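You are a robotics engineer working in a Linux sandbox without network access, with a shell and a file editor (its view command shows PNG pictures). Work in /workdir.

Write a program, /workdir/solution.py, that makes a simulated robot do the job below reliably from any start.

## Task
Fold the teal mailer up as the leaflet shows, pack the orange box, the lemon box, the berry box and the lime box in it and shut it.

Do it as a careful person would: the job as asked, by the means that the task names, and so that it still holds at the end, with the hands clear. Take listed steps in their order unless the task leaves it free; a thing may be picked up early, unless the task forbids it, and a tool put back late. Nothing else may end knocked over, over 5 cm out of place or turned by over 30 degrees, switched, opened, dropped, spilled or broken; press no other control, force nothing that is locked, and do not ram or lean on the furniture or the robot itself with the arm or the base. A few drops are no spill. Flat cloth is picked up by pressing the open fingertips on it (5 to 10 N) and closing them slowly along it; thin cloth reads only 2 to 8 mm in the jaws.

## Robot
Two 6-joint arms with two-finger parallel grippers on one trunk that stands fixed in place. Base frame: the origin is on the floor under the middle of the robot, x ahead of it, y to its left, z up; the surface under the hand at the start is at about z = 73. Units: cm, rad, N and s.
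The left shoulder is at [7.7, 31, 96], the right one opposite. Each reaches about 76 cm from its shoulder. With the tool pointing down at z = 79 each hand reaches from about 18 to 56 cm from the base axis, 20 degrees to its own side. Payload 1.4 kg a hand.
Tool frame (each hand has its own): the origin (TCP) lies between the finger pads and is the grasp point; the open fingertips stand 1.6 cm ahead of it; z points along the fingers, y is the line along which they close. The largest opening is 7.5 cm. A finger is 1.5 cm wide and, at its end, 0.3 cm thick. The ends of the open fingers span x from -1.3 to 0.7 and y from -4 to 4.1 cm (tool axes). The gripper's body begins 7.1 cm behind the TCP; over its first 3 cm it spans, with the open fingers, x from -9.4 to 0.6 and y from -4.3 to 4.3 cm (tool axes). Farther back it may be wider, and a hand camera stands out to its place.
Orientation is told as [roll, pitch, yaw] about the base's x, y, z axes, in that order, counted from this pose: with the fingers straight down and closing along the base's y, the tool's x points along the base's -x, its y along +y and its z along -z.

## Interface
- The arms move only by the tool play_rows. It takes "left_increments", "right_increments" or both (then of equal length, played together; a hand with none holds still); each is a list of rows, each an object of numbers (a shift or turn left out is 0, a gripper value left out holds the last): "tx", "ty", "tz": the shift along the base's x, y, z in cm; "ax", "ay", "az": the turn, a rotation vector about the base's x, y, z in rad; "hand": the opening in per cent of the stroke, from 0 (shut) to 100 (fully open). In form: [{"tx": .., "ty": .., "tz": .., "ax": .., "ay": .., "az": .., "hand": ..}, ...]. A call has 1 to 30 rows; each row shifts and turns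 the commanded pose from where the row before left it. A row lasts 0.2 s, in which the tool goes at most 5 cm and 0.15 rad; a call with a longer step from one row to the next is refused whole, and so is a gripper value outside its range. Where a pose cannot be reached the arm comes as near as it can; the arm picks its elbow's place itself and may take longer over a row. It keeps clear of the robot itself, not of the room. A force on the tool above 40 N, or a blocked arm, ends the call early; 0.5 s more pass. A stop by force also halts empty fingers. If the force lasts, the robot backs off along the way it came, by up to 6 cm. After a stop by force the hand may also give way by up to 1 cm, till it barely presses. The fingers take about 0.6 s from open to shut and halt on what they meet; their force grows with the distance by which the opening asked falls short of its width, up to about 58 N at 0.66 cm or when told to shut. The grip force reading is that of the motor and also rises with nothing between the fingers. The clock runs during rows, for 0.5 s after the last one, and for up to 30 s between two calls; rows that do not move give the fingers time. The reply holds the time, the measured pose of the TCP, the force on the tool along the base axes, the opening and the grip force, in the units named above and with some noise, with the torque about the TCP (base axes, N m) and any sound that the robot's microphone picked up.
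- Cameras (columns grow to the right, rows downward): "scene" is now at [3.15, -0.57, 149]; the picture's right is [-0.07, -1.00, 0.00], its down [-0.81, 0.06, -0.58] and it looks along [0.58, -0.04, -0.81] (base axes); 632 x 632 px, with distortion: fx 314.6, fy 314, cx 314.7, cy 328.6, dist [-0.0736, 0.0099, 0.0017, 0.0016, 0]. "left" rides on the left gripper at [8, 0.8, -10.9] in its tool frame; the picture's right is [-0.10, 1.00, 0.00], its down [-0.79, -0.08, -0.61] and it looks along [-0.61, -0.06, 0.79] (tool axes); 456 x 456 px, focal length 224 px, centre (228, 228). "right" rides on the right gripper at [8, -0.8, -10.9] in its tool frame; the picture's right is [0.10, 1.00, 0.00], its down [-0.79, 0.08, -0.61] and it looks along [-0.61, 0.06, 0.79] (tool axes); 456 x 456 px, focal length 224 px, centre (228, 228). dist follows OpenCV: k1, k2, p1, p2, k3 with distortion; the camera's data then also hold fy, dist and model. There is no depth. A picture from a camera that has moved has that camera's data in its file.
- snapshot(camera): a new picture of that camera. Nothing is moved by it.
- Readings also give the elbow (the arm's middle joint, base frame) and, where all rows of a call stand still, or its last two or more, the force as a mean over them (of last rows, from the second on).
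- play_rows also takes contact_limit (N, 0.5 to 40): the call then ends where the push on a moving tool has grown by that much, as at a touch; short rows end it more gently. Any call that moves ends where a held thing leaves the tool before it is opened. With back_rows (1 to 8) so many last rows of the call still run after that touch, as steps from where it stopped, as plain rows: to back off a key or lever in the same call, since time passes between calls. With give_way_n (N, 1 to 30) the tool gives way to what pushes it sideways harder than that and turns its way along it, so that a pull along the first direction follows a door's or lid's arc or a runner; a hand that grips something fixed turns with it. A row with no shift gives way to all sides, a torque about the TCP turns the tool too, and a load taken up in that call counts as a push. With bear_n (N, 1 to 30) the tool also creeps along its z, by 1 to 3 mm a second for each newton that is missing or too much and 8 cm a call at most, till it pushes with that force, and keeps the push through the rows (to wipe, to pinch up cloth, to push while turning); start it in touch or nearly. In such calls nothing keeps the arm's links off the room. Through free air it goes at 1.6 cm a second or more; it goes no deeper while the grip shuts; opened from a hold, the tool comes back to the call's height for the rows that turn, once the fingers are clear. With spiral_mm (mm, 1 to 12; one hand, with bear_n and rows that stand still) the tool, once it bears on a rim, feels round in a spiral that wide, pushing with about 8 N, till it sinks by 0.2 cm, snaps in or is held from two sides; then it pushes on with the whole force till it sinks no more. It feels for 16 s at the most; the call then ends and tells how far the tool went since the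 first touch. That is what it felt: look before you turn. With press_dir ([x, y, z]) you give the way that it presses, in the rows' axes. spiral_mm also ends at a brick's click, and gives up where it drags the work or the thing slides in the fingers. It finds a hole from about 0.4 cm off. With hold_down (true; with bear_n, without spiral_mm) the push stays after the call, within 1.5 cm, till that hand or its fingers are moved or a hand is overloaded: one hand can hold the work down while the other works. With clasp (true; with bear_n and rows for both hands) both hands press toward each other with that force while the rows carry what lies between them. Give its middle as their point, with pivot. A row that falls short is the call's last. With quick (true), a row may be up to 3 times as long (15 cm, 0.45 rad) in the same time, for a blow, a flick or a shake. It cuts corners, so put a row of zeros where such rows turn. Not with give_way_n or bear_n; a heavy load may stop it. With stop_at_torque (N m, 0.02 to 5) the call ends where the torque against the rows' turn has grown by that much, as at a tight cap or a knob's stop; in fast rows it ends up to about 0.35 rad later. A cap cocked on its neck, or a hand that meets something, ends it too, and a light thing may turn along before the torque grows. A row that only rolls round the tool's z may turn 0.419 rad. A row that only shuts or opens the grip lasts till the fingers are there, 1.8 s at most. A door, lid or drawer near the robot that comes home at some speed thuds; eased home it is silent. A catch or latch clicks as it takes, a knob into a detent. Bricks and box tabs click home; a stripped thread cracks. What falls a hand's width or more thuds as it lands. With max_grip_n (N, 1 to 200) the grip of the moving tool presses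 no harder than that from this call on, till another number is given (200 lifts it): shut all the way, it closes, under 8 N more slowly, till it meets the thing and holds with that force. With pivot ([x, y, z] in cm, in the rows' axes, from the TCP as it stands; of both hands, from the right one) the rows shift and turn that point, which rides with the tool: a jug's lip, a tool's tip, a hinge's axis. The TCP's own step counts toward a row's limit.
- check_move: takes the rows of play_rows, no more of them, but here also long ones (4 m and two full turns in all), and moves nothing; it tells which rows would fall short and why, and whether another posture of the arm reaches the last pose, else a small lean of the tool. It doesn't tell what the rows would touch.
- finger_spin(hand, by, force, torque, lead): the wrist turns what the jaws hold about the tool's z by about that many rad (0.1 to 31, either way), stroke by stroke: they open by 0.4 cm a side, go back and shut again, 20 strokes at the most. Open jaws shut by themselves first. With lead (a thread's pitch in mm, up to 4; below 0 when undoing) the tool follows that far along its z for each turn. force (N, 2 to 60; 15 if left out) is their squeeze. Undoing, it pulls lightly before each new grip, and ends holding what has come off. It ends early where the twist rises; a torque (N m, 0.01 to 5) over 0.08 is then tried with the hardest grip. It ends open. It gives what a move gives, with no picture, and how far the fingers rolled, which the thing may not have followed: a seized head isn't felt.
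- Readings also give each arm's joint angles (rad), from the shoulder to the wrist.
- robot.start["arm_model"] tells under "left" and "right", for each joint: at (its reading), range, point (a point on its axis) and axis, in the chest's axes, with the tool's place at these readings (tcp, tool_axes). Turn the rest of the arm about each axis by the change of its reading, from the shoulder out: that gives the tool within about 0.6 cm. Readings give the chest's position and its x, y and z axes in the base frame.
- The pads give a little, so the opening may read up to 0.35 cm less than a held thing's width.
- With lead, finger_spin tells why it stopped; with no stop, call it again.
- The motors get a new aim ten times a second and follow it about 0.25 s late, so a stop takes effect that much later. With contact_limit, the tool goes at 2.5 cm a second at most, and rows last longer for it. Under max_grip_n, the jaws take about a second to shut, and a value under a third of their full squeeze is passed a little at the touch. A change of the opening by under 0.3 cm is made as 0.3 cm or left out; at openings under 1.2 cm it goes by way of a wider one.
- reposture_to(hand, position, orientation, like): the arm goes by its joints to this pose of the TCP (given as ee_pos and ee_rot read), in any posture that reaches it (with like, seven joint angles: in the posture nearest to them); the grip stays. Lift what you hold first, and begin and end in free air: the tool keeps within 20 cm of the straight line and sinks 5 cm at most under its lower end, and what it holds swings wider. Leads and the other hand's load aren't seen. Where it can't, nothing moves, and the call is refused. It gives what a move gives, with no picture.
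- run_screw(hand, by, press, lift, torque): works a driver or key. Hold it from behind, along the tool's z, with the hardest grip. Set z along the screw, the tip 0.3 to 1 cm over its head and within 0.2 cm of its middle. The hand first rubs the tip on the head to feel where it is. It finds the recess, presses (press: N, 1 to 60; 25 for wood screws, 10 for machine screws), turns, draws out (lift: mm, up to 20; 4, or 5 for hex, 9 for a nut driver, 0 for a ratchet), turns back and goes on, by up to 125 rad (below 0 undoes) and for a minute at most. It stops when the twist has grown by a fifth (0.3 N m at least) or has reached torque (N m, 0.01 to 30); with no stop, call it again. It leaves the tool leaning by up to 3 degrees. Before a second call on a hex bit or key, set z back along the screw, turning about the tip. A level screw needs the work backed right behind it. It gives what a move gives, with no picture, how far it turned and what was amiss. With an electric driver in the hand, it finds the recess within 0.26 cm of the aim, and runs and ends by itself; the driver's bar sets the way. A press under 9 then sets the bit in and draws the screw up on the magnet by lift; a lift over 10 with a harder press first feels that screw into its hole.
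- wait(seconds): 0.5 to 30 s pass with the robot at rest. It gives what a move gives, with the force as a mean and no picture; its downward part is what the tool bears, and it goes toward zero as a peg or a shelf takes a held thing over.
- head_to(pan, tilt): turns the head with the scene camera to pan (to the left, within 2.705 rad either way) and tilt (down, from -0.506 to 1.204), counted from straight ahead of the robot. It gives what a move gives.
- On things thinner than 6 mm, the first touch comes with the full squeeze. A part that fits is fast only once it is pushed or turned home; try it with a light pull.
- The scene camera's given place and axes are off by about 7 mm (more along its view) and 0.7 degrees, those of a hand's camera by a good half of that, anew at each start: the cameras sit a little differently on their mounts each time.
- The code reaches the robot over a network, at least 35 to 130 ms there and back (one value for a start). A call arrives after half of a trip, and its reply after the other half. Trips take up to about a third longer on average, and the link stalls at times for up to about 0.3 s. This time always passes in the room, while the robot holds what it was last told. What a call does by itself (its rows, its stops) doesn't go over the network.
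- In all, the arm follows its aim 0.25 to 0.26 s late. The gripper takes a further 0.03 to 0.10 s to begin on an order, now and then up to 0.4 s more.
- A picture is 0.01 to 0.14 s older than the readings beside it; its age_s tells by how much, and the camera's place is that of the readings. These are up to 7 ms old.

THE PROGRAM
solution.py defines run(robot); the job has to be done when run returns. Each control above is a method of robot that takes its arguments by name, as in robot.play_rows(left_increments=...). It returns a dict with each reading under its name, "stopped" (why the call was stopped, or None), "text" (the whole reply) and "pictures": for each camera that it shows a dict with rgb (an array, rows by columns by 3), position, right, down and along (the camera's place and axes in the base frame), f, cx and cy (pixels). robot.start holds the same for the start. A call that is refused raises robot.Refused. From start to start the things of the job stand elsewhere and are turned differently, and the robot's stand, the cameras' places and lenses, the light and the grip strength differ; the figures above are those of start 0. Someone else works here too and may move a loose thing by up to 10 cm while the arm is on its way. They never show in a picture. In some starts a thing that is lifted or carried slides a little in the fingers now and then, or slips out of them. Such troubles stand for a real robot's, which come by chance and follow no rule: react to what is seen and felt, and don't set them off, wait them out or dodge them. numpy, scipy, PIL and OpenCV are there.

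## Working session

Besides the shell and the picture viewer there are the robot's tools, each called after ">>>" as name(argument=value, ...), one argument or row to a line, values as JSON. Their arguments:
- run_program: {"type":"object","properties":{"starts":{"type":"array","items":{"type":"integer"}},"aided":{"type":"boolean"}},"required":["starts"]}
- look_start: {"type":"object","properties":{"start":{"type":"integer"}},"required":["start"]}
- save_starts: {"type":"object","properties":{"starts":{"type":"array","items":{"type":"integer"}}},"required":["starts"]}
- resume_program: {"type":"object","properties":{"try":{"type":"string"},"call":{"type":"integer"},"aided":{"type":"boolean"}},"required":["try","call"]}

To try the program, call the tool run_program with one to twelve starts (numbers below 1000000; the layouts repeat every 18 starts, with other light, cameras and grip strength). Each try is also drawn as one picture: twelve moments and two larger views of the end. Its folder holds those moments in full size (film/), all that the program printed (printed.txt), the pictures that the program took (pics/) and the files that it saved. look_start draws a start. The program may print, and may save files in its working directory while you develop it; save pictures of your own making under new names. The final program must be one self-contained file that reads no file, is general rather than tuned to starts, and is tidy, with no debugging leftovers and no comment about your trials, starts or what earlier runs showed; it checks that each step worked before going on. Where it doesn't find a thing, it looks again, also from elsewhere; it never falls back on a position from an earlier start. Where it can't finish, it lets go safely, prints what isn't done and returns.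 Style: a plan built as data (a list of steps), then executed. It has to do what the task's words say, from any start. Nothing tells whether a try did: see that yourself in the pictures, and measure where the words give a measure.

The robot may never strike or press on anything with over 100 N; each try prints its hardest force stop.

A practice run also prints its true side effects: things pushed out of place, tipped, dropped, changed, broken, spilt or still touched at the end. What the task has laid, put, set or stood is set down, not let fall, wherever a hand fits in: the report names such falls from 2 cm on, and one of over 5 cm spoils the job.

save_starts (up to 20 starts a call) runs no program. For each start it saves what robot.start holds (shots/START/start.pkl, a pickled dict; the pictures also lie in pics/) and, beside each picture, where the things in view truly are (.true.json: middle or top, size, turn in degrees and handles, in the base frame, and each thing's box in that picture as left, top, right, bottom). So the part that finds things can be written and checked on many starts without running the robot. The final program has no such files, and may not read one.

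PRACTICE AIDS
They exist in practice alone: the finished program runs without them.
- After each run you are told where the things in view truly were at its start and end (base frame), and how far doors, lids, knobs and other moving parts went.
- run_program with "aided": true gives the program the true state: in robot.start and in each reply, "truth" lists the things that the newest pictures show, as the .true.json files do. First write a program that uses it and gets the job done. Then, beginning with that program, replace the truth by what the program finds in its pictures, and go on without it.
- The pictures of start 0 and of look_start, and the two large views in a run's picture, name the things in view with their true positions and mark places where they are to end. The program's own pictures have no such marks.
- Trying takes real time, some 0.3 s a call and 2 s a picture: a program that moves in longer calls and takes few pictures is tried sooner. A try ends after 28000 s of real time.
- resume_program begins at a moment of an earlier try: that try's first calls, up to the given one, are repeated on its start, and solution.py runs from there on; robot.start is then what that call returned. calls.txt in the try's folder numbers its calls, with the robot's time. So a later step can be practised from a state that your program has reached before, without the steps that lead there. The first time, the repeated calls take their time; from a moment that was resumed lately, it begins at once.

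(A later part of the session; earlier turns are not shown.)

View /tmp/g.png

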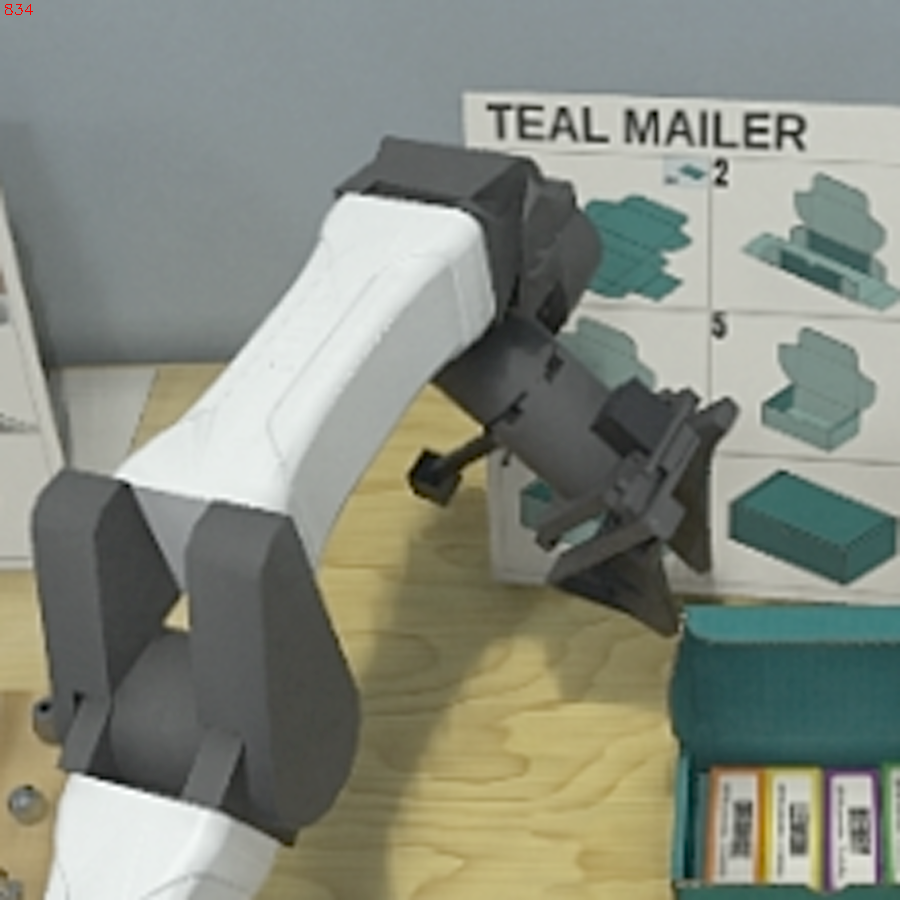

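```bash
cd /workdir; wc -l src/*.py; cat src/a_geom.py src/c_robot.py
```

```text
   195 src/a_geom.py
   162 src/b_vision.py
   149 src/b_wstate.py
   144 src/b_xboxes.py
   347 src/c_robot.py
    53 src/d_cal.py
    85 src/d_watch.py
   486 src/e_job.py
   225 src/f_pack.py
   128 src/g_plan.py
  1974 total
import copy
import itertools
import re
from collections import namedtuple
from contextlib import contextmanager, suppress

import cv2
import numpy as np
from scipy.ndimage import map_coordinates
from scipy.optimize import least_squares
from scipy.signal import find_peaks
from scipy.spatial import cKDTree
from scipy.spatial.transform import Rotation

SIDES = {"left": -1, "right": 1}        # sign of each hand's side along the mailer's length
TABLE_Z = 73.0
UP = np.array([0.0, 0.0, 1.0])


class Trouble(Exception):
    """A step could not be done."""


# ---------------------------------------------------------------- geometry

def turn(vector):
    return cv2.Rodrigues(np.asarray(vector, float))[0]


def turn_vector(matrix):
    return Rotation.from_matrix(matrix).as_rotvec()


def about(axis, degrees):
    return turn(np.asarray(axis, float) * np.radians(degrees))


def unit(vector):
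    vector = np.asarray(vector, float)
    return vector / np.linalg.norm(vector, axis=-1, keepdims=True)


def wrap(degrees, period=360.0):
    return (degrees + period / 2) % period - period / 2


FINGERS_DOWN = np.diag([-1.0, 1.0, -1.0])


def read_rotation(angles):
    return Rotation.from_euler("xyz", angles).as_matrix() @ FINGERS_DOWN


# ---------------------------------------------------------------- the mailer
# Flat coordinates (cm): u along the floor's length, v toward the lid, w out of the inner face.

CARD = 0.16
WALL = 5.0              # height of the walls
HALF_V = 4.89           # creases of the front and back wall
EAR_U = 8.05            # creases of the ears
SIDE_U = 8.28           # creases of the outer side walls
LID_U = 7.46            # creases of the lid's wings
LID = 9.58              # depth of the lid


def _panels():
    """name: (parent, point on the crease, crease axis, outline), parents first."""
    def both(half):
        return half + [(-u, v) for u, v in reversed(half)]

    notch = [(1.1 * np.cos(a), -9.9 + 1.05 * np.sin(a)) for a in np.radians([70, 35, 0])]
    panels = {
        "floor": (None, (0, 0), (1, 0), both([(SIDE_U, -HALF_V), (SIDE_U, HALF_V)])),
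        "front": ("floor", (0, -HALF_V), (-1, 0), both(notch + [(EAR_U, -9.9), (EAR_U, -HALF_V)])),
        "back": ("floor", (0, HALF_V), (1, 0), both([(EAR_U, HALF_V), (EAR_U, 9.89)])),
        "lid": ("back", (0, 9.89), (1, 0), both([(LID_U, 9.89), (LID_U, 19.47)])),
        "tuck": ("lid", (0, 19.47), (1, 0),
                 both([(7.0, 19.47), (7.0, 22.0), (6.75, 22.95), (6.0, 23.7), (5.0, 23.95)])),
    }
    ear = [(EAR_U, 5.08), (12.15, 5.08), (12.5, 5.45), (12.5, 8.05), (10.2, 9.6), (EAR_U, 9.72)]
    right = {
        "front ear": ("front", EAR_U, [(u, -v) for u, v in reversed(ear)]),
        "back ear": ("back", EAR_U, ear),
        "outer": ("floor", SIDE_U, [(SIDE_U, -4.9), (13.29, -4.9), (13.29, 4.9), (SIDE_U, 4.9)]),
        "rim": ("{} outer", 13.29, [(13.29, -4.65), (13.76, -4.65), (13.76, 4.65), (13.29, 4.65)]),
        "inner": ("{} rim", 13.76, [(13.76, -4.62), (18.58, -4.32), (18.58, 4.32), (13.76, 4.62)]),
        "wing": ("lid", LID_U, [(LID_U, 10.0), (8.7, 10.5), (9.7, 11.3), (10.7, 12.5),
                                (11.58, 14.1), (11.58, 17.6), (LID_U, 19.0)]),
    }
    for side, s in SIDES.items():
        for name, (parent, crease, outline) in right.items():
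            outline = [(s * u, v) for u, v in outline][::s]
            panels[f"{side} {name}"] = (parent.format(side), (s * crease, 0), (0, -s), outline)
    return {name: (parent, np.r_[point, 0.0], np.r_[axis, 0.0], np.c_[outline, np.zeros(len(outline))])
            for name, (parent, point, axis, outline) in panels.items()}


PANELS = _panels()
PLACE = ("x", "y", "yaw")


class Mailer:
    """Where the mailer lies (x, y, yaw) and how far each crease is folded, all angles in degrees."""

    def __init__(self, values):
        self.values = {name: 0.0 for name in PANELS if name != "floor"} | values

    def __getitem__(self, key):
        return self.values[key]

    def but(self, changes):
        return Mailer(self.values | changes)

    def moved(self, keys, steps):
        return self.but({key: self[key] + step for key, step in zip(keys, steps)})

    @property
    def axes(self):
        return about(UP, self["yaw"])

    @property
    def origin(self):
        return np.array([self["x"], self["y"], TABLE_Z])

    def place(self, point):
        """From the mailer's axes (u, v, height over the table) to the base frame."""
        return np.asarray(point, float) @ self.axes.T + self.origin

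    def local(self, point):
        return (np.asarray(point, float) - self.origin) @ self.axes

    def frames(self):
        """For each panel, the rotation and shift that take its flat coordinates to the base frame."""
        frames = {"floor": (self.axes, self.origin + UP * CARD / 2)}
        for name, (parent, point, axis, _) in PANELS.items():
            if parent:
                rot, shift = frames[parent]
                fold = about(axis, self[name])
                frames[name] = (rot @ fold, shift + rot @ (point - fold @ point))
        return frames

    def outlines(self):
        return {name: PANELS[name][3] @ rot.T + shift for name, (rot, shift) in self.frames().items()}


# ---------------------------------------------------------------- arm kinematics

JOINTS = [0, 1, 3, 4, 5, 6]


class Chain:
    """The six joints of one arm."""

    def __init__(self, start, side):
        model = start["arm_model"][side]
        chest = np.array(start["chest position"], float)
        self.zero = np.array(model["at"])[JOINTS]
        self.limits = np.array(model["range"])[JOINTS]
        self.points = np.array(model["point"])[JOINTS] + chest
        self.axes = unit(np.array(model["axis"])[JOINTS])
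        self.tcp = np.array(model["tcp"]) + chest
        self.tool = Rotation.from_matrix(np.array(model["tool_axes"]).T).as_matrix()

    def adjusted(self, offsets, shift, tilt):
        """This chain with offsets in its joints, and with its shoulder shifted and tilted."""
        chain, rot, shoulder = copy.copy(self), turn(np.r_[tilt, 0.0]), self.points[0]
        chain.zero, chain.axes, chain.tool = self.zero - offsets, self.axes @ rot.T, rot @ self.tool
        chain.points, chain.tcp = ((p - shoulder) @ rot.T + shoulder + shift for p in (self.points, self.tcp))
        return chain

    def links(self, q):
        """The TCP, the tool's axes, and a point and the direction of each joint's axis."""
        rot, shift, points, axes = np.eye(3), np.zeros(3), [], []
        for point, axis, angle in zip(self.points, self.axes, q - self.zero):
            points.append(rot @ point + shift)
            axes.append(rot @ axis)
            step = turn(axis * angle)
            shift = shift + rot @ (point - step @ point)
            rot = rot @ step
        return rot @ self.tcp + shift, rot @ self.tool, np.array(points), np.array(axes)

    def pose(self, q):
        return self.links(q)[:2]

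    def solve(self, position, rotation, q, lever=20.0):
        """Joint angles near q for a pose, and by how much (cm) they miss it."""
        for _ in range(60):
            tcp, tool, points, axes = self.links(q)
            miss = np.r_[position - tcp, lever * cv2.Rodrigues(rotation @ tool.T)[0].ravel()]
            if np.linalg.norm(miss) < 0.005:
                break
            jac = np.vstack([np.cross(axes, tcp - points).T, lever * axes.T])
            step = np.linalg.solve(jac.T @ jac + 0.5 * np.eye(6), jac.T @ miss)
            q = q + step * min(1.0, 0.4 / np.abs(step).max())
        return q, np.linalg.norm(miss)


# ---------------------------------------------------------------- the arms

TIP = np.array([0.0, 0.0, 1.6])                 # end of the shut fingers, tool frame
STROKE = 7.5
STIFFNESS = np.array([80.0, 70.0, 80.0, 10.0, 10.0, 10.0])              # N m / rad
FRICTION = np.array([0.004, 0.014, 0.0125, 0.009, 0.007, 0.0065])       # rad that a joint trails by
BACKLASH = np.array([0.0025, 0.001, 0.001, 0.001, 0.0017, 0.0015])      # rad that a link trails its motor by
SAG = np.array([0.0, -0.005, 0.003, 0.003, 0.0, 0.0])
BODY_LIMITS = (([0.0, 0.0, -21.6], 23.0), ([10.0, 0.0, -12.5], 18.5))   # wrist and camera: least x
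LEAST_ELBOW = 0.35                                                      # rad; a straighter arm is too soft
LANDING = 1.0                                                           # height from which fingers sink slowly
MIDDLE = np.array([0.6, 0.6, 1.6, 0.9, 1.57, 0.0])                      # a posture to start searches from


class Pose:
    """Where the fingertip is to be, the tool's axes, and the force (N) and torque (N cm) it is to exert there.

    pace is the way (cm) per row on the straight line to this pose; with None the joints swing straight there.
    """

    def __init__(self, tip, axes, force=(0, 0, 0), opening=None, pace=2.0):
        self.tip, self.axes, self.opening, self.pace = np.array(tip, float), axes, opening, pace
        self.force = np.r_[force, np.zeros(6 - len(force))]

    def shifted(self, shift, force=(0, 0, 0), opening=None, pace=2.0):
        return Pose(self.tip + shift, self.axes, force, opening, pace)

    @property
    def room(self):
        """How much nearer to the robot's chest the wrist and the camera may come."""
        return min((self.tip + self.axes @ point)[0] - least for point, least in BODY_LIMITS)

    def backed(self, way):
        """This pose drawn back along the fingers, as far as the robot's chest allows."""
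        shift = -way * self.axes[:, 2]
        shift[0] = max(shift[0], min(-self.room, 0))
        return self.shifted(shift, opening=self.opening)

    def swung(self):
        return self.shifted(0, opening=self.opening, pace=None)

    def toward(self, other, share):
        axes = turn(share * turn_vector(other.axes @ self.axes.T)) @ self.axes
        return Pose(self.tip + share * (other.tip - self.tip), axes,
                    self.force + share * (other.force - self.force), other.opening)

    def rows_to(self, other, pace):
        """How many rows the way to another pose takes."""
        angle = np.linalg.norm(turn_vector(other.axes @ self.axes.T))
        return max(np.linalg.norm(other.tip - self.tip) / pace, angle / min(0.13, 0.04 + 0.045 * pace),
                   np.linalg.norm(other.force[:3] - self.force[:3]) / 8)


class Arm:
    """One arm: its calibration, its readings and what it was last told."""

    def __init__(self, start, side):
        self.side, self.chain = side, Chain(start, side)
        self.true, self.mount, self.limits = self.chain, np.zeros(6), self.chain.limits.copy()
        self.limits[2, 0] = LEAST_ELBOW
        self.read(start)
        self.rest_here()
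        self.aim, self.aim_known = self.told, True

    def read(self, reply):
        self.joints = np.array(reply[f"{self.side}_joint angles"], float)[JOINTS]
        self.opening = reply[f"{self.side}_opening"]
        self.told = (np.array(reply[f"{self.side}_ee_pos"], float), read_rotation(reply[f"{self.side}_ee_rot"]))

    def rest_here(self):
        """Give up the arm's goal for its present place."""
        self.wanted, self.lead, self.trim = self.joints.copy(), np.zeros(6), np.zeros(6)
        self.force = np.zeros(6)

    def pose_at(self, joints):
        tcp, axes = self.true.pose(joints)
        return Pose(tcp + axes @ TIP, axes)

    @property
    def pose(self):
        return self.pose_at(self.joints)

    @property
    def goal(self):
        return self.pose_at(self.wanted).shifted(0, self.force)

    def solve(self, pose, near=None, margin=0.03):
        """The joint readings for a pose, or None where it is out of reach."""
        q, miss = self.true.solve(pose.tip - pose.axes @ TIP, pose.axes, MIDDLE if near is None else near)
        low, high = self.limits.T
        return q if miss < 0.05 and (q > low + margin).all() and (q < high - margin).all() else None

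    def reaches(self, poses, margin=0.1):
        return all(pose.room > 0 and self.solve(pose, margin=margin) is not None for pose in poses)

    def easy_axes(self, points):
        """The most upright axes, the camera toward the shoulder, in which the fingertip gets to all the points."""
        away = np.mean(points, 0) - self.chain.points[0]
        yaw = np.degrees(np.arctan2(-away[1], -away[0]))
        for pitch in (0, 10, 20, 30, 38, 45, 52):
            axes = tool_axes(yaw, pitch)
            if self.reaches((Pose(point, axes) for point in points), 0.2):
                break
        return axes

    def tip_jacobian(self, joints):
        tcp, tool, points, axes = self.true.links(joints)
        return np.c_[np.cross(axes, tcp + tool @ TIP - points), axes].T

    @property
    def bend(self):
        """By how much the joints give way to the force that the arm is to exert."""
        return self.tip_jacobian(self.wanted).T @ self.force / 100 / STIFFNESS

    def shares(self, first, last):
        """How far each row goes along a straight way; rows are short where the fingers come down on the table."""
        count = 1 + int(first.rows_to(last, last.pace))
        high, low = (pose.tip[2] - TABLE_Z - abs(pose.axes[2, 1]) * self.opening / 2 for pose in (first, last))
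        if low > LANDING or high - low < 0.45 * count:
            return np.arange(1, count + 1) / count
        split = max(high - LANDING, 0) / (high - low)
        return np.r_[np.linspace(0, split, 1 + int(np.ceil(split * count)))[1:],
                     np.linspace(split, 1, 2 + int((1 - split) * (high - low) / 0.4))[1:]]

    def track(self, poses):
        """(joints, force, opening) for each row of the way through the poses."""
        rows, last, joints = [], self.goal, self.wanted
        for pose in poses:
            if pose.pace is None:
                first, joints = joints, self.reach(pose)
                way = [self.pose_at(first + k / 8 * (joints - first)) for k in range(9)]
                count = 1 + int(8 * max(a.rows_to(b, 4.0) for a, b in zip(way, way[1:])))
                rows += [(first + k / count * (joints - first), pose.force, pose.opening) for k in range(1, count + 1)]
            else:
                for share in self.shares(last, pose):
                    between = last.toward(pose, share)
                    joints = self.reach(between, joints)
                    rows.append((joints, between.force, between.opening))
            last = pose
        return rows

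    def reach(self, pose, near=None):
        """The joint readings for a pose; at the end of a joint's range the hand leans a little instead."""
        def misses(joints):
            reached = self.pose_at(joints)
            return np.r_[reached.tip - pose.tip, 2 * turn_vector(reached.axes @ pose.axes.T)]

        joints = self.solve(pose, near)
        if joints is None:
            low, high = self.limits.T + [[0.03], [-0.03]]
            guess, _ = self.true.solve(pose.tip - pose.axes @ TIP, pose.axes, MIDDLE if near is None else near)
            joints = least_squares(misses, np.clip(guess, low, high), bounds=(low, high), max_nfev=12).x
            if np.linalg.norm(misses(joints)) > 0.45:
                raise Trouble(f"the {self.side} hand cannot reach {pose.tip.round(1)}")
        return joints

    def advance(self, joints, force):
        """Move the aim so that the joints come to these angles against friction and a force; gives the step."""
        self.lead = np.clip(self.lead + 3 * (joints - self.wanted), -FRICTION, FRICTION)
        self.wanted, self.force = joints, force
        low, high = self.chain.limits.T
        aim = self.chain.pose(np.clip(joints + self.lead + self.trim + self.bend - SAG, low + 0.01, high - 0.01))
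        return self.aim_at(aim)

    def guess_aim(self):
        """Where the robot aims after a stop: at the arm's place, less what a push has sprung back by since."""
        sprung = 0.55 * np.clip(self.bend, -FRICTION, FRICTION)
        self.aim, self.aim_known = self.chain.pose(self.joints + sprung), False

    def aim_at(self, aim):
        step = np.r_[aim[0] - self.aim[0], turn_vector(aim[1] @ self.aim[1].T)]
        self.aim = aim
        return step


def increments(step, parts, opening=None):
    """The rows that make a step (shift and turn) in equal parts."""
    row = dict(zip(("tx", "ty", "tz", "ax", "ay", "az"), map(float, step / parts)))
    return [row if opening is None else row | {"hand": float(np.clip(100 * opening / STROKE, 0, 100))}] * parts


def row_at(rows, share):
    """The row of (joints, force, opening) at a share of the way through a track."""
    place = max(share * len(rows) - 1, 0)
    (joints, force, _), after = rows[int(place)], rows[min(int(np.ceil(place)), len(rows) - 1)]
    return joints + place % 1 * (after[0] - joints), force + place % 1 * (after[1] - force), after[2]


class Rig:
    """The robot: moves the calibrated arms and takes pictures."""

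    def __init__(self, robot):
        self.robot = robot
        self.arms = {side: Arm(robot.start, side) for side in SIDES}
        self.errors = np.zeros(40)          # of the scene camera and of both arms, as calibrated
        self.reply, self.clicks = robot.start, 0

    def take(self, reply):
        self.reply = reply
        self.clicks += "click" in str(reply.get("heard"))
        for arm in self.arms.values():
            arm.read(reply)

    def play(self, tracks, holding=False, **options):
        """Play rows of (joints, force, opening), for one arm or for both at once."""
        count = max(len(rows) for rows in tracks.values())
        waiting = [{side: row_at(rows, (k + 1) / count) for side, rows in tracks.items()} for k in range(count)]
        while waiting:
            played, done = {side: [] for side in tracks}, []
            for number, rows in enumerate(waiting):
                if len(done) > 24:
                    break
                steps = {side: self.arms[side].advance(*row[:2]) for side, row in rows.items()}
                parts = 1 + int(max(max(np.linalg.norm(s[:3]) / 4.9, np.linalg.norm(s[3:]) / 0.148)
                                    for s in steps.values()))
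                done += [number + 1] * parts
                for side, step in steps.items():
                    played[side] += increments(step, parts, rows[side][2])
            self.take(self.robot.play_rows(**{f"{side}_increments": rows for side, rows in played.items()}, **options))
            stop = self.reply["stopped"]
            if stop:
                self.recover(tracks)
                if holding or "left the tool" not in stop:
                    for side in tracks:
                        self.arms[side].rest_here()
                    raise Trouble(f"a move was cut short: {stop}")
                waiting = waiting[done[int(re.search(r"row (\d+)", stop).group(1)) - 1] - 1:]
            elif "out of reach" in self.reply["text"]:
                raise Trouble("a pose was out of reach")
            else:
                waiting = waiting[done[-1]:]

    def recover(self, moving):
        """A stop leaves both arms aiming at where they are: have one that stood still take up its push again."""
        for arm in self.arms.values():
            arm.guess_aim()
        for side, arm in self.arms.items():
            if side not in moving and arm.force.any():
                self.play({side: [(arm.wanted, arm.force * share, None) for share in (0.5, 1)]})

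    def move(self, side, *poses, **options):
        self.move_both({side: poses}, **options)

    def wait(self, seconds):
        self.take(self.robot.wait(seconds=seconds))

    def move_both(self, paths, **options):
        for side, poses in paths.items():
            if poses[0].pace is None:
                self.arms[side].trim = np.zeros(6)
        self.play({side: self.arms[side].track(poses) for side, poses in paths.items()}, **options)

    def move_together(self, stages):
        """Move hands through lists of poses, stage by stage, so that they begin and end each stage at once."""
        for paths in zip(*stages.values()):
            self.move_both(dict(zip(stages, paths)))

    def settle(self, *sides, within=0.12, tries=3):
        """Take out what the free hands still miss their goals by."""
        for _ in range(tries):
            arms = [self.arms[side] for side in sides]
            arms = [arm for arm in arms if np.linalg.norm(arm.pose.tip - arm.goal.tip) > within]
            if not arms:
                return
            for arm in arms:
                miss = arm.wanted - arm.joints
                moving = np.abs(miss) > 0.0015
                arm.trim = np.clip(np.where(moving, arm.trim + miss * 0.8, arm.trim), -2 * FRICTION, 2 * FRICTION)
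                arm.lead = np.where(moving & (miss * arm.lead < 0), 0.6 * FRICTION * np.sign(miss), arm.lead)
            self.play({arm.side: [(arm.wanted, arm.force, None)] for arm in arms})

    def follow(self, side, poses):
        """Lead a hand through poses under a load, making up for each miss by force; gives the force added last."""
        extra = np.zeros(3)
        for pose in poses:
            pose.force[:3] += extra
            self.move(side, pose)
            extra = np.clip(extra + 1.3 * (pose.tip - self.arms[side].pose.tip), -3, 3)
        return extra

    def lower(self, side):
        """Let a hand down till it touches something."""
        way = self.arms[side].pose.tip[2] - TABLE_Z - 1.2
        self.take(self.robot.play_rows(**{f"{side}_increments": [{"tz": -way / 12}] * 12}, contact_limit=6))
        self.recover(SIDES)

    def free(self, side):
        """Ease off, open the jaws a little and draw a hand back from wherever it is."""
        arm = self.arms[side]
        rows = increments(arm.aim_at(arm.told), 8, arm.opening + 2) + increments(arm.pose.backed(8).tip - arm.pose.tip + 2 * UP, 5)
        self.take(self.robot.play_rows(**{f"{side}_increments": rows}))
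        arm.rest_here()
        arm.guess_aim()
        if self.reply["stopped"]:
            self.recover([side])

    def aim_anew(self, side):
        """Have the robot take a free hand's place for its aim."""
        arm = self.arms[side]
        arm.rest_here()
        arm.aim, arm.aim_known = arm.told, True
        self.take(self.robot.reposture_to(hand=side, position=list(self.reply[f"{side}_ee_pos"]), like=list(
            self.reply[f"{side}_joint angles"]), orientation=list(self.reply[f"{side}_ee_rot"])))

    def look(self, camera):
        reply = self.robot.snapshot(camera=camera)
        self.clicks += "click" in str(reply.get("heard"))
        view = View(camera, reply["pictures"][camera])
        if camera in self.arms:
            view.ride_on(self.arms[camera])
        self.place_camera(view)
        return view

    def place_camera(self, view):
        """Put a view's camera where the calibration has it."""
        position, axes = view.told
        if view.camera in self.arms:
            arm = self.arms[view.camera]
            tcp, tool = arm.true.pose(view.joints)
            view.position, view.axes = tcp + tool @ (position + arm.mount[:3]), tool @ turn(arm.mount[3:]) @ axes
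        else:
            view.position, view.axes = position + self.errors[:3], turn(self.errors[3:6]) @ axes


def tool_axes(yaw, pitch=0.0, lean=0.0, toward=0.0):
    """Fingers down with the camera on the side `yaw`, that side dipped by `pitch`, then leaned to point `toward`."""
    side = about(UP, toward) @ [1.0, 0.0, 0.0]
    return about(np.cross(side, UP), lean) @ about(UP, yaw) @ about([0, 1, 0], pitch) @ np.diag([1.0, -1.0, -1.0])


class Stance:
    """A way to hold a hand at the mailer. Places and angles are written for the right hand, mirrored for the left."""

    def __init__(self, mailer, side, yaw=0.0, pitch=0.0, lean=0.0, toward=90.0):
        sign, axes = SIDES[side], tool_axes(yaw, pitch, lean, toward)
        self.origin, self.frame = mailer.origin, mailer.axes * [sign, 1, 1]
        self.axes = self.frame @ axes * [1, sign, 1]
        self.corner = 0.55 * np.clip(pitch / 10, -1, 1) * self.axes[:, 0]      # the fingertip's lower corner
        self.across = -self.frame @ axes[:, 1]

    def at(self, point, force=(0, 0, 0), opening=None, pace=2.0, finger=0.0):
        """The pose with the fingertip, or a finger that far along the jaws' line, at a point (u, v, height)."""
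        lever, force = self.corner + finger * self.across, self.frame @ np.asarray(force, float)
        return Pose(self.origin + self.frame @ np.asarray(point, float) - lever, self.axes,
                    np.r_[force, np.cross(lever, force)], opening, pace)
```

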